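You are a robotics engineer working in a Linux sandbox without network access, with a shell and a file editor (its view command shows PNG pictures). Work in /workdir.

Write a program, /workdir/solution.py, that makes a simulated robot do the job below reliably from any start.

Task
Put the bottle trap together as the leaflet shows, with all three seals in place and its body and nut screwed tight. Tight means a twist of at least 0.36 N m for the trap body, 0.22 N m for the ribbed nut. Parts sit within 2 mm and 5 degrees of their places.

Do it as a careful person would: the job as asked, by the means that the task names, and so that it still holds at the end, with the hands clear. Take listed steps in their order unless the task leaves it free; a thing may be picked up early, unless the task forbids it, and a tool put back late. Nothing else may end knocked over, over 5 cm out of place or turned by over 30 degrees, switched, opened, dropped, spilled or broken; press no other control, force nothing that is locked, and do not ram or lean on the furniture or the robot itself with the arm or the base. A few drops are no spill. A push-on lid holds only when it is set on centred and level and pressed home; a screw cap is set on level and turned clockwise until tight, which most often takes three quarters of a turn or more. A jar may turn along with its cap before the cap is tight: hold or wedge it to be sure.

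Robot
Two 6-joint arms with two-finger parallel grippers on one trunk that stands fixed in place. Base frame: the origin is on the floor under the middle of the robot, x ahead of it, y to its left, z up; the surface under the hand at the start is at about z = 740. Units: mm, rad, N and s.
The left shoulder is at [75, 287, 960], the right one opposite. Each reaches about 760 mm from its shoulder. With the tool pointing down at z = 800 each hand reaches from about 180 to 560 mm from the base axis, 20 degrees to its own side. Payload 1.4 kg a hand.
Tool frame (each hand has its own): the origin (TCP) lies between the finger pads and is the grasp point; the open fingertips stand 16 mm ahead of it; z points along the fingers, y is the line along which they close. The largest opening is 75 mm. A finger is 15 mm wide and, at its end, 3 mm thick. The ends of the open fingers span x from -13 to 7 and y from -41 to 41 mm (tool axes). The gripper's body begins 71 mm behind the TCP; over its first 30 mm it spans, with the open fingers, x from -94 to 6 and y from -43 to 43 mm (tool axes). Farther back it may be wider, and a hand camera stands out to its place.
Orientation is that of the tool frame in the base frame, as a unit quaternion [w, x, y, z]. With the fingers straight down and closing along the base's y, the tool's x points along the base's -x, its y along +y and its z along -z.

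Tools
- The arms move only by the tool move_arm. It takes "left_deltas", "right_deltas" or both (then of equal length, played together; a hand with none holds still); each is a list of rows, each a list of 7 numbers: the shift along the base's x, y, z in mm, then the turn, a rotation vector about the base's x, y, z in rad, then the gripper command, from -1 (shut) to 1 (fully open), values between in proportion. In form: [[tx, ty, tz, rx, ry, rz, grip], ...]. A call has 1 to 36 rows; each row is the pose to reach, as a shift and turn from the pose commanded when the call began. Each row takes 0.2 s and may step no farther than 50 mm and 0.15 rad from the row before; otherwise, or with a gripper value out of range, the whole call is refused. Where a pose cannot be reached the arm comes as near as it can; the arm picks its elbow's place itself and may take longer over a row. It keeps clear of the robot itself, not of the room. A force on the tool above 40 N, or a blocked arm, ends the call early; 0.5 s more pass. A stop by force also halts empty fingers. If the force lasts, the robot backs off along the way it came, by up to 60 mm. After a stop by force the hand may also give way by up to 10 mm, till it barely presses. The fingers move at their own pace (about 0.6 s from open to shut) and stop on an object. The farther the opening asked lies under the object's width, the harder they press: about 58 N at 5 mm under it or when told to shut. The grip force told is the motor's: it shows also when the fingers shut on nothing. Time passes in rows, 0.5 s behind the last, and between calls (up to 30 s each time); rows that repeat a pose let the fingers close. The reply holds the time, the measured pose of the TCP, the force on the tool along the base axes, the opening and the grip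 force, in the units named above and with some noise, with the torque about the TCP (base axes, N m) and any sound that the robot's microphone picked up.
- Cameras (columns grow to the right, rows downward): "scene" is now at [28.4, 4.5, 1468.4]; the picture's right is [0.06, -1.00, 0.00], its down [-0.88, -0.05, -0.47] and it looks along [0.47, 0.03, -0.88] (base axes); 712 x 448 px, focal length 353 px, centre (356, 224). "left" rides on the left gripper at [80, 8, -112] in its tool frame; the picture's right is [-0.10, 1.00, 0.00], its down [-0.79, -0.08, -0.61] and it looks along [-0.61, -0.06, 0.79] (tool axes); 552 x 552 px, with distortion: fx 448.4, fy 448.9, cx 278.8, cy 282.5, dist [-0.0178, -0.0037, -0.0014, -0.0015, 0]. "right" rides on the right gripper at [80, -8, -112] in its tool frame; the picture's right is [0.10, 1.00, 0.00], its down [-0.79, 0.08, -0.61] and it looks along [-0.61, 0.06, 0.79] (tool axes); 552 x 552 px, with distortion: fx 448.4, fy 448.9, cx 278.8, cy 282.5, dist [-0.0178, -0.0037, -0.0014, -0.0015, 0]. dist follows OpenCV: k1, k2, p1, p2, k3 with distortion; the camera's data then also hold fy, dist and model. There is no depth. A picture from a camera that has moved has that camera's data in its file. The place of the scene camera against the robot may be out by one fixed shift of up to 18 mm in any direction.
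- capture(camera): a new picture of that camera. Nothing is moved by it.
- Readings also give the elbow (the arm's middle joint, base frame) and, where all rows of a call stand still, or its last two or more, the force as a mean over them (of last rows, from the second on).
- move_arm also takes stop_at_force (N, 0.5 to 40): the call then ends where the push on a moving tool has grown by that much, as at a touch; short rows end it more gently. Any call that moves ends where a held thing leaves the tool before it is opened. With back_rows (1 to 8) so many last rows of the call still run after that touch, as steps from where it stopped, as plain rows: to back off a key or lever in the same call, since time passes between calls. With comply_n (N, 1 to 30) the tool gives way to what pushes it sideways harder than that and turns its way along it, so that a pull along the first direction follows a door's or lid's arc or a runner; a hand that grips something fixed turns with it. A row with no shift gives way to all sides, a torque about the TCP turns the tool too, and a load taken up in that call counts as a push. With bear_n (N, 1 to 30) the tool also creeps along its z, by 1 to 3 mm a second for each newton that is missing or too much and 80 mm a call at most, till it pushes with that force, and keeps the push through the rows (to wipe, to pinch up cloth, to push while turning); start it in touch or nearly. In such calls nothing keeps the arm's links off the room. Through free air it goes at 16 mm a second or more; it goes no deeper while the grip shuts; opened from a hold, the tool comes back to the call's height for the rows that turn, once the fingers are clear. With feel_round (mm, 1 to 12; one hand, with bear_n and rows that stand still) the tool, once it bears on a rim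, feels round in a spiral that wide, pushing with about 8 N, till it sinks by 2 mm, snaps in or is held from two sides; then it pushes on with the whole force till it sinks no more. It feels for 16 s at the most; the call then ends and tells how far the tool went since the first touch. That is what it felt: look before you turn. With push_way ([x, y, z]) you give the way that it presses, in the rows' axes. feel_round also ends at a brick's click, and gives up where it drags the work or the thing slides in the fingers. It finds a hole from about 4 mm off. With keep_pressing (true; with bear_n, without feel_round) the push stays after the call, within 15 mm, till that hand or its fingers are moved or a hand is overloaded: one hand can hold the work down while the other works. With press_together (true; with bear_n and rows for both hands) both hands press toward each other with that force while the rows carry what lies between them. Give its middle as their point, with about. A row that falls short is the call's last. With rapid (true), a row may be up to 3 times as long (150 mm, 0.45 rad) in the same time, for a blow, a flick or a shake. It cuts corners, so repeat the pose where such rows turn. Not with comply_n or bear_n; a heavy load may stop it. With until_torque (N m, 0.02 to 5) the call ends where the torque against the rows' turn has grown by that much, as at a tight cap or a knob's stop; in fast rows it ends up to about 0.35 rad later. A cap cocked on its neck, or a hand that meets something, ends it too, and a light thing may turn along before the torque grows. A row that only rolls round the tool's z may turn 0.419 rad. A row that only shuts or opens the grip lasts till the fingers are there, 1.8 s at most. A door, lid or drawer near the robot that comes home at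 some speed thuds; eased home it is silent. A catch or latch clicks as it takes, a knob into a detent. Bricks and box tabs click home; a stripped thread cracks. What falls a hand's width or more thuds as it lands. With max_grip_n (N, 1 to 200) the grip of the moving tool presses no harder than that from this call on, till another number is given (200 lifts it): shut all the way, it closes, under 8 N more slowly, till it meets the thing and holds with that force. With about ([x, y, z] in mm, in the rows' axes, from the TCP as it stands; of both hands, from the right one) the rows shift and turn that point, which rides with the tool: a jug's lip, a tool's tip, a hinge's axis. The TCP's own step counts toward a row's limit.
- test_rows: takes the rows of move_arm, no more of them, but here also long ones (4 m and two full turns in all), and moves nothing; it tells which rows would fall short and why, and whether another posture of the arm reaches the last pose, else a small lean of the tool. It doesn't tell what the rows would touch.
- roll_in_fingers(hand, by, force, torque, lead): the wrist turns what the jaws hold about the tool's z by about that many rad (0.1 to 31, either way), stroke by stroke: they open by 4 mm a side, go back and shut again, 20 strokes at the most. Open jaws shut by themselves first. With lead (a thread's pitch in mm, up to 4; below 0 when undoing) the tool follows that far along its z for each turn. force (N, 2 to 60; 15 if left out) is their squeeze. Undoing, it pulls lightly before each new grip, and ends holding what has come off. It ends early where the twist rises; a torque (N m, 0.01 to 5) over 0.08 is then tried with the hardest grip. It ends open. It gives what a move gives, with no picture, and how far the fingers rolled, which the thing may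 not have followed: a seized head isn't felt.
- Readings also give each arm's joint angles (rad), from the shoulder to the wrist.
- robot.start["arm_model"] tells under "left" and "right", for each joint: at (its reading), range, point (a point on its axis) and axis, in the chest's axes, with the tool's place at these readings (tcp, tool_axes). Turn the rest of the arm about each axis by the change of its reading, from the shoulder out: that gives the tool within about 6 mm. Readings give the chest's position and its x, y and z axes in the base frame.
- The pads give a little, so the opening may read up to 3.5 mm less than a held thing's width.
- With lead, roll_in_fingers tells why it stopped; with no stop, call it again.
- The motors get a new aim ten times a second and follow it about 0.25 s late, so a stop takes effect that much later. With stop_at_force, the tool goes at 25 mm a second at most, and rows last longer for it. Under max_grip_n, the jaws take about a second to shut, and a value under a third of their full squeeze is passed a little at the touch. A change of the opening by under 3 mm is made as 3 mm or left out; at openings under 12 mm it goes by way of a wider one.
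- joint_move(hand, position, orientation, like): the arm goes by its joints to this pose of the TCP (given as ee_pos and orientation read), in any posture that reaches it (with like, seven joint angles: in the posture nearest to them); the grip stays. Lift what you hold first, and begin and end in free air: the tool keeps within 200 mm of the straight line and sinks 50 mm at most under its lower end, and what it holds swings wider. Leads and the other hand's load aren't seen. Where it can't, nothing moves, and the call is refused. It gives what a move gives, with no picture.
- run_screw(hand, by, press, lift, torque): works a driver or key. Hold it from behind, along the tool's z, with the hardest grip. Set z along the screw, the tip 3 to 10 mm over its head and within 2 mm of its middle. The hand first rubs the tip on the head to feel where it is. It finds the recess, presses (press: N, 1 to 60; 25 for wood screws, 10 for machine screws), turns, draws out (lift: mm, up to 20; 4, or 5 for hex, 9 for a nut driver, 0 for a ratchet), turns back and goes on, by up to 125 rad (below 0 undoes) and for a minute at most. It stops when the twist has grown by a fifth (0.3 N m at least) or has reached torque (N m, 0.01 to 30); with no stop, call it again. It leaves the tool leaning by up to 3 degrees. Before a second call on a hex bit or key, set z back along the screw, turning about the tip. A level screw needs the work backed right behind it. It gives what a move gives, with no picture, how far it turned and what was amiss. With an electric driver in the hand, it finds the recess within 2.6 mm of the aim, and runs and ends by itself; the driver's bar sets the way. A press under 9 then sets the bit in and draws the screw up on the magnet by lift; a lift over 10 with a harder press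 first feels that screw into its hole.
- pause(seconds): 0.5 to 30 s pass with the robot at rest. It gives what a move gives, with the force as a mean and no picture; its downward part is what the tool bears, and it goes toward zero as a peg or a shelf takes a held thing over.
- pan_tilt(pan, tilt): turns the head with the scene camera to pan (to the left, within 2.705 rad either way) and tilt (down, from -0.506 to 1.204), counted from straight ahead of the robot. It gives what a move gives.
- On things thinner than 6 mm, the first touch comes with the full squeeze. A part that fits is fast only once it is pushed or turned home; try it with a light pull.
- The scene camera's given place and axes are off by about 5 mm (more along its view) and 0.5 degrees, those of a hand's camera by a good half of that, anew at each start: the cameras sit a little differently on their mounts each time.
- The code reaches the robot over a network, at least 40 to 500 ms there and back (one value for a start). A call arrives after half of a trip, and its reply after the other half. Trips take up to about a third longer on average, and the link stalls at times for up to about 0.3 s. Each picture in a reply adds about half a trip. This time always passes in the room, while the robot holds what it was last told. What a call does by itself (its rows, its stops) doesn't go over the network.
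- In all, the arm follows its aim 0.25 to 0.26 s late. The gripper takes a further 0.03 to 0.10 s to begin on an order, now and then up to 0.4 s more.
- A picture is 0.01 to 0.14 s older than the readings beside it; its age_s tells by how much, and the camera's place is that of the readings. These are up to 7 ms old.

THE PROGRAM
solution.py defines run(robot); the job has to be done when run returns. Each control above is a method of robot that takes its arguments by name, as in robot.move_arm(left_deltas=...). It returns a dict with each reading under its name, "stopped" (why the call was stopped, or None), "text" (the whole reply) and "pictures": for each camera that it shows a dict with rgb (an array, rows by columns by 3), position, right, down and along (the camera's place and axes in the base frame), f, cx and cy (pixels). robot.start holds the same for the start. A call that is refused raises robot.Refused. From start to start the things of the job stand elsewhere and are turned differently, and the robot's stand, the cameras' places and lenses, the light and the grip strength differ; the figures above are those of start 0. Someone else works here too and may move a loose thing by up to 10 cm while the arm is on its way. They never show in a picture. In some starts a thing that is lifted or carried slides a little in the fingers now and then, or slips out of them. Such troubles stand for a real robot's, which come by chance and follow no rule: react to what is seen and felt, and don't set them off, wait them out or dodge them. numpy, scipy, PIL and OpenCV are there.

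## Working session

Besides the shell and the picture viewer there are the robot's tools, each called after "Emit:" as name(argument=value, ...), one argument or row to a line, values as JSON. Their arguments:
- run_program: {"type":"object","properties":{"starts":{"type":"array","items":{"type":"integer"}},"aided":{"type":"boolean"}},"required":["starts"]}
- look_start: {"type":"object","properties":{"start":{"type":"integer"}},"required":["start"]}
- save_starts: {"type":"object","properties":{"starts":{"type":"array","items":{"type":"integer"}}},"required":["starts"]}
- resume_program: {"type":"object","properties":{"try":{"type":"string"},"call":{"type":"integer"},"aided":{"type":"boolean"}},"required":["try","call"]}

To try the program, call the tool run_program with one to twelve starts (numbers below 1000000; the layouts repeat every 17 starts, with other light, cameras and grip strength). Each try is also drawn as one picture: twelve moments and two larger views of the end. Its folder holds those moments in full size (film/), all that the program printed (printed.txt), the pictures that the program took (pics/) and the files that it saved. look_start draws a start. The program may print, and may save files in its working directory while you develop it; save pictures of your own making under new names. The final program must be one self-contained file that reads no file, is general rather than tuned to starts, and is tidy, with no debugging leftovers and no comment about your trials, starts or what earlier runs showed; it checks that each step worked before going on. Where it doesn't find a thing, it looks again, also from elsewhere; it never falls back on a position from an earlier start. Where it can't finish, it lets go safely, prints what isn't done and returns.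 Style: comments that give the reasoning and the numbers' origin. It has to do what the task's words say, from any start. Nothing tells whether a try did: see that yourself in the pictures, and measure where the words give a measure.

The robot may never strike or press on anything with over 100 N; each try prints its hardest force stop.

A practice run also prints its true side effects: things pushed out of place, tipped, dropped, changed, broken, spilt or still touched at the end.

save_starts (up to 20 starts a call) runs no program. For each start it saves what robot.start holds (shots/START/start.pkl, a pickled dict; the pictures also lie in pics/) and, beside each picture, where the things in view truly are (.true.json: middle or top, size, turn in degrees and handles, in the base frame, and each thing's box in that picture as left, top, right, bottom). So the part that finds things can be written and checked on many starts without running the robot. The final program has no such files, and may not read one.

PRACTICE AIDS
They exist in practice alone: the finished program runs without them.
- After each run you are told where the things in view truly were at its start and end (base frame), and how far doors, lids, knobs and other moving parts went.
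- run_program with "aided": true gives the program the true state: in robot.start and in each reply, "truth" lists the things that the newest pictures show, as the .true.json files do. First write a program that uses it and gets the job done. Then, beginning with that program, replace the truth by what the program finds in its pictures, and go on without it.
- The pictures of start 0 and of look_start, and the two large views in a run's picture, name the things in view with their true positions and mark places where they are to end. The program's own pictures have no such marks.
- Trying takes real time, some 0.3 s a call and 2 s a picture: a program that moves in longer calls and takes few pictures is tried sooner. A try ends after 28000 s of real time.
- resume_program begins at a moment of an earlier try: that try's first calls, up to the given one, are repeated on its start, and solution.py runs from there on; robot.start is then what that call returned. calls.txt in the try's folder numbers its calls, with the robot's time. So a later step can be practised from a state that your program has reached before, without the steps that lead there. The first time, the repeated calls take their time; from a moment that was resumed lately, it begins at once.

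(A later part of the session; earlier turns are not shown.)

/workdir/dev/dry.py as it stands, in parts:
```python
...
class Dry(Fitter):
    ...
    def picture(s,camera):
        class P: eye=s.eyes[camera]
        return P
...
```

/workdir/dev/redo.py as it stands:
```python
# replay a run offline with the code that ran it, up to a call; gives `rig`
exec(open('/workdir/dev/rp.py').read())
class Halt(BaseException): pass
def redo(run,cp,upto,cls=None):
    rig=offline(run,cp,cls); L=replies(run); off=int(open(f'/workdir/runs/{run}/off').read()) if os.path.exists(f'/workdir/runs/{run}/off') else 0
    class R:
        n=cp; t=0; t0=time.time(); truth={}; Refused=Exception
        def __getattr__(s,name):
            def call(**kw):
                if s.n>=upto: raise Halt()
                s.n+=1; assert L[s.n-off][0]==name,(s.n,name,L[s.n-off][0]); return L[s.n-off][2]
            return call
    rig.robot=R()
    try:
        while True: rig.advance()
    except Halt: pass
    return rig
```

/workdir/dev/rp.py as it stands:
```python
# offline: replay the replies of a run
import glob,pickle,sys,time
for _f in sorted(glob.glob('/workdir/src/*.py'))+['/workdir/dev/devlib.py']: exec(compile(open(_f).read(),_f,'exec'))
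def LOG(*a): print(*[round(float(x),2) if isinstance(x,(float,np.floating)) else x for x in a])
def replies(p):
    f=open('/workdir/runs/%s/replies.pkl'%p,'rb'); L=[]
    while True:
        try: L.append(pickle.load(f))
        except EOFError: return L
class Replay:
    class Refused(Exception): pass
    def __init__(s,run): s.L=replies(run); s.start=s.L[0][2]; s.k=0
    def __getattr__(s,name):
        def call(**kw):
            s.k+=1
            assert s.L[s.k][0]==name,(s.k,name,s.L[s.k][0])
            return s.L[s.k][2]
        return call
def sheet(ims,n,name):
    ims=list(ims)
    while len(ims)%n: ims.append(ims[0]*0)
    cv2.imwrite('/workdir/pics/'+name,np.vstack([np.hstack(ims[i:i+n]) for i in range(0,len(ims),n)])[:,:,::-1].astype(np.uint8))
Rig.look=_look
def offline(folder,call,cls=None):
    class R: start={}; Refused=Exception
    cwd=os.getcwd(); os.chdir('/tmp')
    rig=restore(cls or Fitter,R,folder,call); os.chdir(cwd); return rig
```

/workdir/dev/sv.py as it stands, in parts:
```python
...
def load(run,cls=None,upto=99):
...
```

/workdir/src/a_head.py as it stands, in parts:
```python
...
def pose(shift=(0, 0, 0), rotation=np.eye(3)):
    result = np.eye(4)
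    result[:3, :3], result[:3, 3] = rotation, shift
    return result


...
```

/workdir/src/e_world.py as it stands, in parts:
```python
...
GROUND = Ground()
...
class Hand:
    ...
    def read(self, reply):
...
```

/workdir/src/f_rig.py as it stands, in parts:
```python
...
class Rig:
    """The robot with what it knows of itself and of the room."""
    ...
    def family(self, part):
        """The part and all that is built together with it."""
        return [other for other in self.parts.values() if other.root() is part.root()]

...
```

```bash
cd /workdir; for r in $(ls -d runs/029* runs/030* runs/031*); do echo == $r; grep -v "looks\|align" $r/log.txt | cut -c1-220; done
```

```text
== runs/029_start1
[55 118/0] ease [ 1.   1.  -6.  -1.4 -1.8 -1.2]
[67 139/14] pressed [-0.3  0.1 -1.6] [1.1 0.3 1.3]
[70 142/17] seat seal 0.89 [-0.3 -0.7  5.8] [  1.7 -10.5]
[70 142/17] the seal is not on its seat
[70 142/17] TRUTH seal [354.0, -13.0, 800.0] tilt 12 yaw -57.0 @70; cup [354.0, -12.0, 777.0] tilt 0 yaw -65.0 @70;
[70 142/17] ease [ 1.   1.  -6.  -0.8 -1.2 -0.4]
[79 157/29] pressed [ 0.3  0.1 -1.3] [1.9 2.3 0.7]
[80 158/30] dragged [ 0.   3.8 -2.5] [-0.1  1.   0. ]
[83 160/33] seat seal 0.88 [ 0.1  0.4 -1.3] [-0.1  1. ]
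[83 160/33] TRUTH seal [354.0, -12.0, 794.0] tilt 0 yaw -57.0 @83; cup [354.0, -12.0, 777.0] tilt 0 yaw -65.0 @83;
== runs/030_start5
[231 391/0] carry tube 0.94
[242 403/15] lower tube 81.5 [-1.3 -0.2 81.6] [-0.2  1.6  0.3]
[252 413/30] star down [-1.2  1.1  0. ] [-0.1  0.2 72.8]
[253 418/38] star after [-0.3  1.8 70. ] IN
[256 420/42] TRUTH cup [321.0, 138.0, 777.0] tilt 0 yaw -133.0 @256;
[282 446/77] wobble down [ 0.1 -1.6  0. ] [ 3.5 -2.6 72.9]
[283 452/86] wobble after [ 3.1 -2.1 72.3] blocked
[286 453/90] TRUTH cup [321.0, 137.0, 777.0] tilt 0 yaw -133.0 @286;
[289 456/93] both down [1.  1.3 0. ] [ 2.6 -0.6 72.1]
[290 462/101] both after [ 1.3  1.9 67.9] IN
[293 463/105] TRUTH cup [321.0, 137.0, 777.0] tilt 0 yaw -133.0 @293;
[306 475/121] star down [-1.6 -0.3  0. ] [ 0.  -0.7 72.2]
[307 481/128] star after [ 0.7 -0.  72.3] blocked
[310 482/133] TRUTH cup [321.0, 137.0, 777.0] tilt 0 yaw -133.0 @310;
[324 494/151] wobble down [ 1.4 -0.9  0. ] [ 2.  -1.5 72.2]
[325 499/158] wobble after [ 3.5 -0.7 72.7] blocked
[328 500/162] TRUTH cup [321.0, 137.0, 777.0] tilt 0 yaw -132.0 @328;
[345 519/188] both down [-0.4  1.5  0. ] [ 0.2  1.  72.3]
[346 524/195] both after [-0.7  2.8 68.7] IN
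[349 526/199] TRUTH cup [318.0, 138.0, 777.0] tilt 0 yaw -132.0 @349;
[356 532/209] star down [-0.7 -1.4  0. ] [ 1.7 -2.1 72.6]
[357 538/216] star after [ 1.5 -3.  72.5] blocked
[360 539/220] TRUTH cup [318.0, 138.0, 777.0] tilt 0 yaw -132.0 @360;
[363 542/224] wobble down [1.5 0.5 0. ] [ 2.3 -0.3 72.1]
[364 548/231] wobble after [ 1.8  1.4 69.2] IN
[367 549/234] TRUTH cup [318.0, 138.0, 777.0] tilt 0 yaw -132.0 @367;
[377 560/249] both down [-1.5  0.6  0. ] [-1.  -0.9 72.4]
[378 565/256] both after [-1.6  0.2 69.8] IN
[381 566/260] TRUTH cup [315.0, 136.0, 777.0] tilt 0 yaw -130.0 @381;
[391 577/273] feel down [ 0.7 -1.4  0. ] [ 2.2 -1.9 72.5]
   TEXT 392 ['the left tool went since the first touch: [1.7, 0.5, -4.9]']
[392 594/299] feel after [10.7 -4.3 68.1] IN
[394 596/302] wide body 0.17 0.69 [-18.8   0.3   0.6   0.4   0.6  -6.9]
[394 596/303] wide tube 0.35 0.67 [-1.4 -7.2 -0.2 -7.8 -2.  -3.2]
[395 596/305] wide body 0.35 0.67 [-0.4  3.2  0.1 -0.3  0.3 -1.7]
[395 596/305] TRUTH cup [297.0, 138.0, 777.0] tilt 0 yaw -139.0 @395;
[403 608/323] wide body 0.17 0.7 [-16.8   4.7   2.1   0.3   3.4  -0.5]
[404 608/325] the body is not where it was
[405 611/328] feel down [0.5 1.5 0. ] [-14.    9.6  49.7]
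Traceback (most recent call last):
  File "solution.py", line 2073, in guarded
    try: f(*a,**k)
         ~^^^^^^^^
  File "solution.py", line 2102, in tube_trials
    rig.jolt(base,2,1); rig.look_twice(hand,base,part); tru(rig,'cup')
                        ~~~~~~~~~~~~~~^^^^^^^^^^^^^^^^
  File "solution.py", line 1731, in look_twice
KeyError: <<run_path>.Thing object at 0x7f1dca5a0640>

== runs/031_start13
[374 712/0] ease [-0.1 -0.5 -1.2 -0.3 -0.1 -0.8]
   TEXT 376 ['left hand out of reach, approached as far as the arm can: row 11 (row 11: joint 4 at its end (1 is at the shoulder); short by 2.0 mm and 0.105 rad)']
Traceback (most recent call last):
  File "solution.py", line 2073, in guarded
    try: f(*a,**k)
         ~^^^^^^^^
  File "solution.py", line 2114, in ring_trials
    rig.travel(hand,[hand.solve(P@STANDOFF)],[P])
    ~~~~~~~~~~^^^^^^^^^^^^^^^^^^^^^^^^^^^^^^^^^^^
  File "solution.py", line 1003, in travel
    self.follow({hand: path})
    ~~~~~~~~~~~^^^^^^^^^^^^^^
  File "solution.py", line 951, in follow
    raise Stuck(stopped)
<run_path>.Stuck: out of reach
```

```bash
cd /workdir && cp -r src dev/src_028 && sed -i "s#glob.glob('/workdir/src/\*.py')#glob.glob(__import__('os').environ.get('SRC','/workdir/src')+'/*.py')#" dev/rp.py && cat > dev/t56.py <<'E'
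exec(open('/workdir/dev/redo.py').read())
Rig.log=lambda *a:None
out=[]
class F(Fitter):
    def fit(s,picture,thing):
        f,fl=super().fit(picture,thing)
        if thing is not s.board: out.append((run,s.robot.n,thing.name,f.share,f.quality,f.likeness,np.linalg.norm((picture.eye.pose()-thing.pose())[:3,3]),thing.parent is GROUND and len(s.family(thing))==1,f.count))
        return f,fl
for run,cp,upto in [a.split(':') for a in sys.argv[2:]]:
    try: redo(run,int(cp),int(upto),F)
    except (Stuck,AssertionError) as e: print(run,e)
pickle.dump(out,open(sys.argv[1],'wb'))
E
export SRC=/workdir/dev/src_028
(python dev/t56.py /tmp/s1.pkl 028_start4:18:389 028_start7:35:180 028_start9:23:236 & python dev/t56.py /tmp/s2.pkl 028_start13:23:374 028_start12:38:430 028_start5:49:230 ; wait)
python - <<'E'
import pickle,numpy as np
D=pickle.load(open('/tmp/s1.pkl','rb'))+pickle.load(open('/tmp/s2.pkl','rb'))
for n in ('cup','seal','body','tube','cone','nut','pipe','washer'):
    r=np.array([d[3:7] for d in D if d[2]==n and d[7] and d[3]>.7 and d[6]<500])
    if len(r): print(n,len(r),'q',np.percentile(r[:,1],[0,2,10,50]).round(2),'like',np.percentile(r[:,2],[0,2,10,50]).round(2))
    r=np.array([d[3:7] for d in D if d[2]==n and not d[7] and d[3]>.3 and d[4]>.4])
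    if len(r): print('   built/held',len(r),'q',np.percentile(r[:,1],[0,2,10,50]).round(2),'like',np.percentile(r[:,2],[0,2,10,50]).round(2))
for d in D:
    if d[7] and d[3]>.7 and d[6]<500 and d[5]<.35: print([round(x,2) if isinstance(x,float) else x for x in d])
E
```

```text
028_start13 the washer is not on its seat
028_start5 (50, 'move_arm', 'pause')Traceback (most recent call last):
  File "/workdir/dev/t56.py", line 10, in <module>
    try: redo(run,int(cp),int(upto),F)
         ~~~~^^^^^^^^^^^^^^^^^^^^^^^^^
  File "<string>", line 15, in redo
  File "/workdir/dev/src_028/i_job.py", line 335, in advance
    name = self.undone()[0]
           ~~~~~~~~~~~~~^^^
IndexError: list index out of range
Traceback (most recent call last):
  File "<stdin>", line 2, in <module>
FileNotFoundError: [Errno 2] No such file or directory: '/tmp/s1.pkl'
```

```bash
cd /workdir; ls; wc -l src/*; cat src/a_head.py src/b_shapes.py
```

```text
dev
pics
runs
shots
solution.py
src
start0
    97 src/a_head.py
   226 src/b_shapes.py
   225 src/c_vision.py
    84 src/d_arm.py
   200 src/e_world.py
   277 src/f_rig.py
   254 src/g_find.py
   248 src/h_hands.py
   361 src/i_job.py
  1972 total
"""Assemble the bottle trap."""
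import collections
import copy
import functools
import itertools

import cv2
import numpy as np
from scipy.spatial.transform import Rotation

cv2.setNumThreads(1)  # the pictures are too small to gain from threads

# Units: mm, rad, N. A pose is a 4 x 4 matrix; a "nudge" is a shift and a rotation vector in its own axes.
X, Y, Z = np.eye(3)
DEG = np.pi / 180
TABLE = 740.0             # given by the task
BOARD_TOP = TABLE + 10.0  # the parts board is 10 mm thick


class Stuck(Exception):
    """A step cannot be done as planned."""


def turn(vector):
    return cv2.Rodrigues(np.asarray(vector, float))[0]


def turn_of(matrix):
    return cv2.Rodrigues(np.ascontiguousarray(matrix[:3, :3]))[0].ravel()


def pose(shift=(0, 0, 0), rotation=np.eye(3)):
    result = np.eye(4)
    result[:3, :3], result[:3, 3] = rotation, shift
    return result


def inv(T):
    return pose(-T[:3, :3].T @ T[:3, 3], T[:3, :3].T)


def nudge(d):
    return pose(d[:3], turn(d[3:]))


def gap(A, B):
    """The nudge that takes pose A to pose B."""
    D = inv(A) @ B
    return np.r_[D[:3, 3], turn_of(D)]


def between(A, B, share):
    return A @ nudge(gap(A, B) * share)


def raised(T, height):
    return pose(height * Z) @ T


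def adjoint(T):
    """Carries a nudge in T's own axes over to the axes that T is given in."""
    A = np.kron(np.eye(2), T[:3, :3])
    A[:3, 3:] = np.cross(T[:3, 3], T[:3, :3].T).T
    return A


def spread_of(shifts, degrees):
    """The covariance of a nudge with these standard deviations."""
    return np.diag(np.r_[np.broadcast_to(shifts, 3), np.broadcast_to(degrees, 3) * DEG] ** 2)


def moved(T, points):
    return points @ T[:3, :3].T + T[:3, 3]


def unit(v):
    return v / np.maximum(np.linalg.norm(v, axis=-1, keepdims=True), 1e-9)


def angle_between(a, b):
    return float(np.arccos(np.clip(unit(a) @ unit(b), -1, 1)))


def box_distance(points, low, high):
    """From points to a box; negative inside it."""
    beyond = np.maximum(low - points, points - high)
    return np.sqrt(np.sum(np.maximum(beyond, 0) ** 2, axis=-1)) + np.minimum(beyond.max(axis=-1), 0)


def swing(a, b):
    """The smallest rotation that takes direction a to direction b."""
    axis = np.cross(a, b)
    if np.linalg.norm(axis) < 1e-9 and a @ b < 0:
        axis = np.cross(a, [0.6, 0.48, 0.64])
    return turn(unit(axis) * angle_between(a, b))


# ---------------------------------------------------------------------------------------------------------------
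# Shapes. Each lists its edges as rows of (point, tangent, outward direction); an edge that is only a crease has
# no outward direction.

class Lathe:
    """A solid of revolution about z, from its closed (radius, height) outline, counter-clockwise. The corners
    listed in dull show no edge in a picture."""

    def __init__(self, outline, frame=np.eye(4), dull=()):
        self.frame, self.dull = frame, dull
        self.start = np.array(outline, float)
        self.run = np.roll(self.start, -1, axis=0) - self.start
        self.normal = unit(self.run[:, ::-1] * [1, -1])

    def distance(self, points):
        """From points to the surface."""
        points = moved(inv(self.frame), points)
        away = np.stack([np.hypot(points[..., 0], points[..., 1]), points[..., 2]], axis=-1)[..., None, :] - self.start
        share = np.clip(np.sum(away * self.run, axis=-1) / np.sum(self.run ** 2, axis=-1), 0, 1)
        return np.sqrt(np.sum((away - share[..., None] * self.run) ** 2, axis=-1).min(axis=-1))

    def skin(self):
        """Points on the outer rims, which stand for the solid when it is carried."""
        rims = self.start[(self.normal[:, 0] > 0.5) | (np.roll(self.normal, 1, axis=0)[:, 0] > 0.5)]
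        rims = rims[np.unique(np.round(rims[:, 1] / 12), return_index=True)[1]]
        rims = np.vstack([rims, rims.mean(axis=0), [rims[:, 0].min(), self.start[:, 1].min()]])
        a = np.arange(10) * np.pi / 5
        return moved(self.frame, np.vstack([np.c_[r * np.cos(a), r * np.sin(a), z + 0 * a] for r, z in rims]))

    def edges(self, eye, step):
        eye = moved(inv(self.frame), eye)
        away, bearing = np.hypot(eye[0], eye[1]), np.arctan2(eye[1], eye[0])
        rows = [np.zeros((0, 9))]
        for k, ((r, z), normal, run) in enumerate(zip(self.start, self.normal, self.run)):
            before = self.normal[k - 1]
            if r > 0 and k not in self.dull:
                a = bearing + np.linspace(0, 2 * np.pi, int(2 * np.pi * r / step) + 4, endpoint=False)
                c, s = np.cos(a), np.sin(a)
                seen = [n[0] * (away * np.cos(a - bearing) - r) + n[1] * (eye[2] - z) > 0 for n in (before, normal)]
                rim = seen[0] != seen[1]
                crease = seen[0] & seen[1] & (before @ normal < 0.85)
                out = unit(before + normal)
                rows.append(np.c_[r * c, r * s, z + 0 * a, -s, c, 0 * a,
                                  np.c_[out[0] * c, out[0] * s, out[1] + 0 * a] * rim[:, None]][rim | crease])
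            # The two lines where the cone of this segment turns away from the eye.
            limb = (normal[0] * r + normal[1] * (z - eye[2])) / (normal[0] * away + 1e-9)
            count = int(np.hypot(*run) / step + 0.5)
            if abs(limb) < 1 and normal[0] > 0.1 and count:
                along = [r, z] + (np.arange(count)[:, None] + 0.5) / count * run
                for a in bearing + np.array([1, -1]) * np.arccos(limb):
                    spin = np.array([[np.cos(a), np.sin(a), 0], [0, 0, 1]])
                    rows.append(np.c_[along @ spin, np.tile(np.r_[unit(run) @ spin, normal @ spin], (count, 1))])
        rows = np.vstack(rows).reshape(-1, 3, 3) @ self.frame[:3, :3].T
        rows[:, 0] += self.frame[:3, 3]
        return rows

    def cuts(self, starts, ends):
        """Which of the segments from starts to ends pass through the surface."""
        P = moved(inv(self.frame), starts)
        D = moved(inv(self.frame), ends) - P
        (r0, z0), (dr, dz) = self.start.T, self.run.T
        # On a cone dz * radius = u + v t, which squared is a quadratic in t.
        u, v = dz * r0 + dr * (P[:, 2:] - z0), dr * D[:, 2:]
        flat = [np.sum(a[:, :2] * b[:, :2], axis=1, keepdims=True) for a, b in ((D, D), (P, D), (P, P))]
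        a, b, c = dz ** 2 * flat[0] - v * v, dz ** 2 * flat[1] - u * v, dz ** 2 * flat[2] - u * u
        root = np.sqrt(np.maximum(b * b - a * c, 0))
        hit = np.zeros(len(P), bool)
        for sign in (1, -1):
            t = (-b + sign * root) / np.where(np.abs(a) > 1e-9, a, 1e-9)
            r = np.sqrt(np.maximum((flat[0] * t + 2 * flat[1]) * t + flat[2], 0)) - r0
            z = P[:, 2:] + t * D[:, 2:] - z0
            share = (r * dr + z * dz) / (dr * dr + dz * dz)
            on_cone = np.abs(r * self.normal[:, 0] + z * self.normal[:, 1]) < 0.01
            hit |= (on_cone & (t > 0) & (t < 1) & (share >= 0) & (share <= 1)).any(axis=1)
        return hit


def line_edges(corners, outward, step):
    """Edge rows along a polyline."""
    rows = []
    for a, b in zip(corners[:-1], corners[1:]):
        a, b = np.array(a, float), np.array(b, float)
        count = max(1, int(np.linalg.norm(b - a) / step))
        rows += [[a + (b - a) * (k + 0.5) / count, unit(b - a), outward] for k in range(count)]
    return np.array(rows, float)


class Part:
    """A rigid thing made of lathes. Its origin lies on its axis at half height; z points up when it is fitted."""

    def __init__(self, paint, *lathes):
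        self.paint, self.lathes = paint, lathes
        self.radius, self.half = lathes[0].start.max(axis=0)
        self.reach = max(np.linalg.norm(lathe.start, axis=1).max() for lathe in lathes)
        self.skin = np.vstack([lathe.skin() for lathe in lathes])

    def distance(self, points):
        return np.min([lathe.distance(points) for lathe in self.lathes], axis=0)

    def cuts(self, starts, ends):
        return np.any([lathe.cuts(starts, ends) for lathe in self.lathes], axis=0)

    def edges(self, eye, step):
        """The edges that the eye sees, and the paint to look for at each."""
        rows = np.vstack([lathe.edges(eye, step) for lathe in self.lathes])
        sight = unit(eye - rows[:, 0])
        clear = rows[:, 0] + 0.3 * rows[:, 2] + 0.5 * sight
        seen = ~self.cuts(clear, eye[None])
        if self.paint != "plain":  # colour changes only where something else lies behind the edge
            seen &= rows[:, 2].any(axis=1) & ~self.cuts(clear, clear - 150 * sight)
        return rows[seen], np.full(seen.sum(), self.paint)


class Board:
    """The parts board with its rails and pegs; origin in the middle of its top, x along its length."""
    HALF = np.array([280.2, 135.2])
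    CORNER = 15.0
    # Rails: middle x, middle y, half length; each is 4.6 mm wide and 9 mm high.
    RAILS = [(-130.0, -50.0, 34.0), (-100.0, -50.0, 34.0), (95.5, -50.0, 23.5), (114.5, -50.0, 23.5),
             (185.0, -50.0, 24.0), (205.0, -50.0, 24.0)]
    PEGS = [(-110.2, 64.2), (204.7, 49.7)]
    PEG = [(0, 0), (11.6, 0), (11.6, 13.7), (0, 13.7)]

    def __init__(self):
        self.pegs = [Lathe(self.PEG, pose([x, y, 0])) for x, y in self.PEGS]

    def fittings_distance(self, points):
        rails = [box_distance(points, (x - 2.3, y - half, 0), (x + 2.3, y + half, 9)) for x, y, half in self.RAILS]
        return np.min(rails + [peg.distance(points) for peg in self.pegs], axis=0)

    def distance(self, points):
        return np.minimum(box_distance(points, np.r_[-self.HALF, -20], np.r_[self.HALF, 0]),
                          self.fittings_distance(points))

    def edges(self, eye, step):
        sides = []
        for out, along in ((X, Y), (-X, Y), (Y, X), (-Y, X)):
            middle = out * np.r_[self.HALF, 0]
            end = along * (np.r_[self.HALF, 0] - self.CORNER)
            # The edges are rounded: the wood ends near the foot of a side that faces the eye, else near its top.
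            middle = middle - (7.6 if (eye - middle) @ out > 0 else 1.5) * Z
            sides.append(line_edges([middle - end, middle + end], out, 4.0))
        fittings = [peg.edges(eye, 2.5) for peg in self.pegs]
        fittings = [rows[rows[:, 2].any(axis=1) & (rows[:, 0, 2] > 5)] for rows in fittings]
        for x, y, half in self.RAILS:
            for side in (1, -1):
                flank = x + 2.3 * side
                fittings.append(line_edges([(flank, y - half, 8.8), (flank, y + half, 8.8)], side * X, 4.0))
                fittings.append(line_edges([(x - 1, y + half * side, 8.8), (x + 1, y + half * side, 8.8)], side * Y, 1.0))
        sides, fittings = np.vstack(sides), np.vstack(fittings)
        return np.vstack([sides, fittings]), np.array(["wood"] * len(sides) + ["light"] * len(fittings))


class Leaflet:
    """The A3 sheet, leaning back on its stand; origin on the table under the middle of its foot."""
    WIDTH, LENGTH = 420.0, 297.0
    UP = np.array([0, np.sin(28 * DEG), np.cos(28 * DEG)])

    def distance(self, points):
        sheet = np.stack([points[..., 0], points @ np.cross(self.UP, X), points @ self.UP], axis=-1)
        return box_distance(sheet, (-self.WIDTH / 2, 0, -50), (self.WIDTH / 2, 100, self.LENGTH))

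    def edges(self, eye, step):
        a, b = (side * self.WIDTH / 2 * X + 2 * Z for side in (-1, 1))
        up = self.LENGTH * self.UP
        rows = np.vstack([line_edges(ends, out, 8.0) for ends, out in
                          (([a, b], -self.UP), ([a + up, b + up], self.UP), ([a, a + up], -X), ([b, b + up], X))])
        return rows, np.full(len(rows), "light")


class Fingers:
    """The outline of both fingers as the hand's own camera sees it, in tool axes."""
    # (x, distance outward from the pad, z), triangulated from pictures at several openings.
    PAD_SIDE = [(6, 0.1, 14.2), (-5.5, 0.1, 13.9), (-15.7, 0.2, 2.2), (-26.5, 0.8, -9.5), (-36.2, 1.4, -21.7)]
    BACK_SIDE = [(6.5, 2.7, 14.2), (6.7, 4.1, 7.2), (6.8, 5.4, -0.8), (7.1, 7.4, -11.8), (7.3, 12, -24.8),
                 (7.6, 17.2, -38.8)]

    def __init__(self, opening):
        self.opening = opening

    def place(self, points, side):
        return (np.array(points, float) + Y * self.opening / 2) * [1, side, 1]

    def edges(self, eye, step):
        rows = []
        for side in (1, -1):
            rows.append(line_edges(self.place(self.PAD_SIDE, side), -side * Y, 1.5))
            rows.append(line_edges(self.place(self.BACK_SIDE, side), side * Y, 1.5))
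            rows.append(line_edges(self.place([(6.5, 0.8, 14.7), (6.5, 2.0, 14.7)], side), Z, 0.3))
        rows = np.vstack(rows)
        return rows, np.full(len(rows), "black")

    def corners(self):
        """Sets of points whose hulls cover each finger, in two pieces, and the carriage behind them."""
        tip = self.PAD_SIDE[:4] + self.BACK_SIDE[:4] + [(7, 0, -12), (-27, 6, -11), (-6, 2.7, 14.5)]
        root = [(x, y, z) for z, back, thick in ((-10, -28, 7.4), (-36, -48, 17), (-50, -93, 28), (-66, -93, 28))
                for x in (back, 7.5) for y in (1, thick)]
        carriage = [(x, y, z) for x in (-94, -2) for y in (-60, 60) for z in (-61, -95)]
        return [self.place(piece, side) for piece in (tip, root) for side in (1, -1)] + [np.array(carriage, float)]


def ring_outline(radius, half_width, half_height):
    a = np.linspace(0, 2 * np.pi, 16, endpoint=False)
    return np.c_[radius + half_width * np.cos(a), half_height * np.sin(a)]


# Outlines measured in close-up pictures of the parts.
PARTS = {
    "cup": Part("plain", Lathe([(0, -27), (25.9, -27), (27.7, -23.5), (28.4, 10.9), (30, 10.9), (30, 15.4),
                                (26.65, 15.4), (26.65, 26.5), (23.65, 26.5), (23.65, -24), (0, -24)])),
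    "seal": Part("black", Lathe(ring_outline(28.35, 1.7, 1.7))),
    "body": Part("plain",
                 Lathe([(27.4, -41), (30, -41), (30, -32), (28.6, -28), (27.45, 21.2), (22.2, 29), (22.2, 41),
                        (19.5, 41), (19.5, 24.7), (16.15, 24.7), (16.15, 22.2), (24.8, 20), (24.8, -34), (27.4, -34)],
                       dull=[9]),
                 Lathe([(17.1, 22), (17.1, 39.2), (20.15, 39.2), (20.15, 55.6), (14.5, 55.6), (14.5, 22)],
                       pose([0, 0, -3], turn(Y * np.pi / 2)), dull=[0, 5])),
    "tube": Part("plain", Lathe([(13.15, -48.45), (15.85, -48.45), (15.85, 37.4), (18.7, 37.4), (18.7, 48.45),
                                 (16.9, 48.45), (16.9, 39.8), (13.15, 39.8)])),
    "cone": Part("red", Lathe([(16.5, -3.8), (18.5, -3.8), (22, 0.8), (22, 3.7), (16.5, 3.7)])),
    "nut": Part("plain", Lathe([(23.8, -9.1), (26.3, -9.1), (26.2, 9.3), (16.9, 9.3), (16.9, 7.2), (23.8, 7.2)])),
    "pipe": Part("plain", Lathe([(13.3, -41.35), (15.9, -41.35), (15.9, 31.3), (24, 31.3), (24, 41.35), (21.7, 41.35),
                                 (21.7, 35.35), (13.3, 35.35)])),
    "washer": Part("blue", Lathe(ring_outline(17.1, 3.3, 2.25))),
}
BOARD, LEAFLET = Board(), Leaflet()
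```

```bash
cd /workdir; cat src/c_vision.py
```

```text
# ---------------------------------------------------------------------------------------------------------------
# Fitting a shape's edges to a picture.

class Picture:
    """A picture without lens distortion, with the layers in which each paint stands out."""
    BINS = 8  # edge directions per half turn

    def __init__(self, data):
        self.f, self.centre = data["f"], np.array([data["cx"], data["cy"]]) - 0.5
        rgb = data["rgb"].astype(np.float32)
        if "dist" in data:
            given = np.array([[self.f, 0, self.centre[0]], [0, data["fy"], self.centre[1]], [0, 0, 1]])
            ideal = np.array([[self.f, 0, self.centre[0]], [0, self.f, self.centre[1]], [0, 0, 1]])
            maps = cv2.initUndistortRectifyMap(given, np.array(data["dist"]), None, ideal, rgb.shape[1::-1],
                                               cv2.CV_32FC1)
            rgb = cv2.remap(rgb, *maps, cv2.INTER_CUBIC, borderMode=cv2.BORDER_REPLICATE)
        self.rgb = np.maximum(cv2.GaussianBlur(rgb, (0, 0), 0.7), 0)
        self.size = np.array(rgb.shape[1::-1])
        self.free = np.zeros(rgb.shape[:2], np.uint8)
        self.free[6:-6, 6:-6] = 1
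        self.slopes, self.maps, self.small = {}, {}, None

    def coarse(self):
        """A copy at half size, in which edges are found from farther off."""
        if self.small is None:
            self.small = copy.copy(self)
            self.small.f, self.small.centre, self.small.size = self.f / 2, self.centre / 2 - 0.25, self.size // 2
            self.small.rgb = cv2.resize(self.rgb, tuple(self.small.size), interpolation=cv2.INTER_AREA)
            self.small.free, self.small.slopes, self.small.maps = self.free[::2, ::2], {}, {}
        return self.small

    def project(self, points):
        return self.f * points[..., :2] / np.maximum(points[..., 2:], 1.0) + self.centre

    def cover(self, points, margin):
        """Leave out what the hull of these points (camera axes) hides, and a margin in pixels round it."""
        points = points[points[:, 2] > 5]
        if len(points) > 2:
            hull = cv2.convexHull(np.clip(self.project(points), -9000, 9000).round().astype(np.int32))
            cv2.fillConvexPoly(self.free, hull, 0)
            cv2.polylines(self.free, [hull], True, 0, 2 * margin)

    def shows(self, pixels):
        u, v = np.moveaxis(np.clip(pixels.round(), 0, self.size - 1).astype(int), -1, 0)
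        return self.free[v, u] > 0

    def slope(self, paint):
        """The gradient that points into a thing of this paint, relative to the brightness there, and the size
        at which it counts half: three times the picture's grain, and no less than a step of about 4 %."""
        if paint not in self.slopes:
            r, g, b = np.moveaxis(self.rgb, -1, 0)
            grey = (r + 2 * g + b) / 4
            level = cv2.GaussianBlur(grey, (0, 0), 2.0) + 25
            layers = {"plain": [grey, r - b], "black": [-r], "light": [g], "red": [r - 1.5 * g], "blue": [b - r],
                      "wood": [np.log((r + 8) / (b + 8)) * 100]}[paint]
            slopes = [np.dstack([cv2.Sobel(layer, cv2.CV_32F, 1 - k, k) / 8 for k in (0, 1)]) for layer in layers]
            slope = slopes[0]
            if len(slopes) > 1:  # add a change of colour to one of brightness, whichever way they point
                slope = slope + slopes[1] * np.sign(np.sum(slope * slopes[1], axis=2, keepdims=True)) * 0.7
            slope = slope / (100 if paint == "wood" else level[..., None])
            least = {"plain": 0.012, "black": 0.04, "light": 0.025, "red": 0.04, "blue": 0.04, "wood": 0.05}[paint]
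            self.slopes[paint] = slope, max(least, 3 * float(np.median(np.abs(slope[::5, ::5]))))
        return self.slopes[paint]

    def edge_map(self, paint):
        """Per direction, how clearly (in %) an edge runs within about 2 pixels, less what is usual round there."""
        if paint not in self.maps:
            slope, half = self.slope(paint)
            size = np.hypot(slope[..., 0], slope[..., 1])
            clear = size ** 2 / (size ** 2 + (1.5 * half) ** 2)
            layers = []
            for a in np.arange(self.BINS if paint == "plain" else 2 * self.BINS) * np.pi / self.BINS:
                facing = (slope @ np.float32([np.cos(a), np.sin(a)])) / (size + 1e-6)
                facing = np.abs(facing) if paint == "plain" else facing
                layer = clear * np.clip((facing - 0.88) / 0.09, 0, 1)
                layer = cv2.GaussianBlur(cv2.dilate(cv2.blur(layer, (2, 2)), np.ones((3, 3))), (0, 0), 1.2)
                layers.append(np.int8(100 * (layer - 0.6 * cv2.blur(layer, (21, 21))) * self.free))
            self.maps[paint] = np.array(layers)
        return self.maps[paint]

    def support(self, pixels, inward, paints):
        """The edge map's value for each edge point; pixels may have further axes in front."""
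        u, v = (np.clip(pixels[..., k] + 0.5, 0, self.size[k] - 1).astype(np.int32) for k in (0, 1))
        bins = np.round(np.arctan2(inward[:, 1], inward[:, 0]) * self.BINS / np.pi).astype(int)
        result = np.zeros(u.shape, np.float32)
        for paint in set(paints):
            mine, layers = paints == paint, self.edge_map(paint)
            result[..., mine] = layers[bins[mine] % len(layers), v[..., mine], u[..., mine]]
        return result / 100

    def peaks(self, pixels, inward, paints, reach):
        """Offsets along each normal at which an edge of the same direction crosses it, and how clear they are."""
        offsets = np.arange(-reach - 1, reach + 2, 1.0)
        along = inward[:, ::-1] * [1, -1]
        clear = np.zeros((len(pixels), len(offsets)))
        for paint in set(paints):
            mine = paints == paint
            slope, half = self.slope(paint)
            across = sideways = 0
            for shift in (-1.5, 0, 1.5):
                at = ((pixels + shift * along)[mine, None] + offsets[:, None] * inward[mine, None]).astype(np.float32)
                found = cv2.remap(slope, at[..., 0], at[..., 1], cv2.INTER_LINEAR)
                normal = np.sum(found * inward[mine, None], axis=2)
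                across = across + (np.abs(normal) if paint == "plain" else normal) / 3
                sideways = sideways + np.abs(np.sum(found * along[mine, None], axis=2)) / 3
            clear[mine] = np.where(across > 1.5 * sideways, across, 0) / half
        before, here, after = clear[:, :-2], clear[:, 1:-1], clear[:, 2:]
        fine = 0.5 * (before - after) / np.minimum(before - 2 * here + after, -1e-6)
        weight = np.where((here > before) & (here >= after), here ** 2 / (here ** 2 + 1), 0)
        best = np.argsort(-weight, axis=1)[:, :4]
        return (np.take_along_axis(offsets[1:-1] + np.clip(fine, -0.5, 0.5), best, axis=1),
                np.take_along_axis(weight, best, axis=1))


@functools.lru_cache(maxsize=600)
def edges_from(shape, direction, distance, focal_length):
    """Edges hardly change with the eye's place, so they are worked out once for each rounded one."""
    return shape.edges(unit(np.array(direction, float)) * distance, max(1.0, 4 * distance / focal_length))


class Outline:
    """A shape's visible edges in a picture at pose T (camera axes), and how they move when T is nudged."""

    def __init__(self, picture, shape, T, blockers=(), rough=False):
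        eye = inv(T)[:3, 3]
        distance = 400.0 if rough else 1.08 ** round(np.log(np.linalg.norm(eye)) / np.log(1.08))
        rows, paints = edges_from(shape, tuple(np.round(unit(eye) * (5 if rough else 30))), distance, round(picture.f))
        self.whole = len(rows)
        points = moved(T, rows[:, 0])
        keep = points[:, 2] > 30
        if not rough:
            keep &= picture.shows(picture.project(points))
        for other, place in blockers:
            nearest = np.linalg.norm(np.cross(unit(points), place[:3, 3]), axis=1)
            test = keep & (nearest < other.reach)
            if test.any():
                keep[test] = ~other.cuts(moved(inv(place), points[test] - 0.7 * unit(points[test])), inv(place)[None, :3, 3])
        self.rows, self.paints, points = rows[keep], paints[keep], points[keep]
        self.pixels = picture.project(points)
        lens = np.zeros((len(points), 2, 3))
        lens[:, 0, 0] = lens[:, 1, 1] = 1
        lens[:, :, 2] = -points[:, :2] / points[:, 2:]
        lens = (lens * picture.f / points[:, 2:, None]) @ T[:3, :3]
        self.flow = np.concatenate([lens, np.cross(self.rows[:, :1], lens)], axis=2)
        tangent, outward = (np.einsum("nij,nj->ni", lens, self.rows[:, k]) for k in (1, 2))
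        self.inward = unit(tangent[:, ::-1] * [1, -1])
        self.inward[np.sum(self.inward * outward, axis=1) > 0] *= -1
        self.rate = np.einsum("ni,nij->nj", self.inward, self.flow)
        self.lengthwise = np.abs(self.rows[:, 1, 2]) > 0.5


def balanced(values, lengthwise):
    """The mean over a part's edge points, marked down if only its sides or only its rims fit, as straight lines do."""
    mean = values.mean(axis=-1)
    if min(lengthwise.mean(), 1 - lengthwise.mean()) < 0.1:
        return mean
    return 0.5 * mean + 0.5 * np.minimum(values[..., lengthwise].mean(axis=-1), values[..., ~lengthwise].mean(axis=-1))


class Fit:
    """A shape's pose in camera axes, fitted to the picture from a start, under a Gaussian prior."""
    PIXEL_NOISE = 0.8  # of one edge point; twice what is seen, because neighbours err alike

    def __init__(self, picture, shape, start, prior, spread, blockers=(), rounds=(6, 4, 3)):
        self.pose, self.quality, self.likeness, self.count, self.share = start, 0.0, 0.0, 0, 0.0
        self.info, self.pull, self.surprise = np.zeros((6, 6)), np.zeros(6), 0.0
        prior_info = np.linalg.inv(spread)
        for reach in rounds:
            outline = Outline(picture, shape, self.pose, blockers)
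            self.count, self.share = len(outline.pixels), len(outline.pixels) / max(outline.whole, 1)
            if self.count < 12:
                self.quality = self.likeness = 0.0
                return
            offsets, clear = picture.peaks(outline.pixels, outline.inward, outline.paints, reach)
            home, d = gap(self.pose, prior), np.zeros(6)
            # Soft assignment of edges, with a tolerance that shrinks; 0.15 stands for "no edge here".
            for tolerance in np.geomspace(reach / 2, 0.8, 8):
                belief = clear * np.exp(-0.5 * ((offsets - (outline.rate @ d)[:, None]) / tolerance) ** 2)
                total = belief.sum(axis=1)
                target, weight = np.sum(belief * offsets, axis=1) / (total + 1e-9), total / (total + 0.15)
                weighted = outline.rate.T * weight / max(self.PIXEL_NOISE, tolerance) ** 2
                self.info = weighted @ outline.rate
                d = np.linalg.solve(self.info + prior_info, weighted @ target + prior_info @ home)
            self.pull = weighted @ (target - outline.rate @ d)
            self.pose = self.pose @ nudge(d)
            self.quality = float(belief.max(axis=1).mean())
        # Bare wood inside the outline speaks against it: there red is over twice blue, on the plastic it is not.
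        inside = np.clip(outline.pixels + 3 * outline.inward, 0, picture.size - 1).astype(int)
        red, _, blue = picture.rgb[inside[:, 1], inside[:, 0]].T
        wood = np.mean((red > 2 * blue + 8) & (outline.paints == "plain"))
        self.likeness = float(balanced(belief.max(axis=1), outline.lengthwise) * min(1, 1.25 - wood))
        home = gap(self.pose, prior)
        self.surprise = float(home @ prior_info @ home)


def match(picture, shape, prior, spread, blockers=()):
    """The best Fit within a prior. Where that leaves the edges several pixels of play, poses drawn from it are
    first tried against the edge maps, and the best ones bred, so that the fit starts at the right edges."""
    outline = Outline(picture, shape, prior, blockers)
    starts = [prior]
    if len(outline.pixels) >= 12:
        few = slice(None, None, len(outline.pixels) // 150 + 1)
        flow, root = outline.flow[few], np.linalg.cholesky(spread)
        play = np.sqrt(np.mean(np.sum((flow @ root) ** 2, axis=(1, 2))))
        if play > 1.5:
            random = np.random.default_rng(0)
            draws = 1.3 * random.standard_normal((int(np.clip(12 * play ** 2, 400, 8000)), 6))
            for scatter in (6, 3, 1.5, 0):
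                pixels = outline.pixels[few] + np.moveaxis(flow @ root @ draws.T, 2, 0)
                score = picture.support(pixels, outline.inward[few], outline.paints[few]).mean(axis=1)
                draws = draws[np.argsort(0.004 * np.sum(draws ** 2, axis=1) - score)[:40]]
                if scatter:
                    children = np.repeat(draws, 20, axis=0)
                    draws = np.vstack([draws, children + min(0.7, scatter / play) * random.standard_normal(children.shape)])
            chosen = [np.zeros(6)]
            for draw in draws:
                apart = [np.sqrt(np.mean((outline.rate @ root @ (draw - other)) ** 2)) for other in chosen]
                if min(apart) > 2 and len(chosen) < 4:
                    chosen.append(draw)
            starts = [prior @ nudge(root @ draw) for draw in chosen]
    fits = [Fit(picture, shape, start, prior, spread, blockers) for start in starts]
    most = max(fit.count for fit in fits) + 1
    return max(fits, key=lambda fit: fit.quality * np.sqrt(fit.count / most) - 0.003 * fit.surprise)
```

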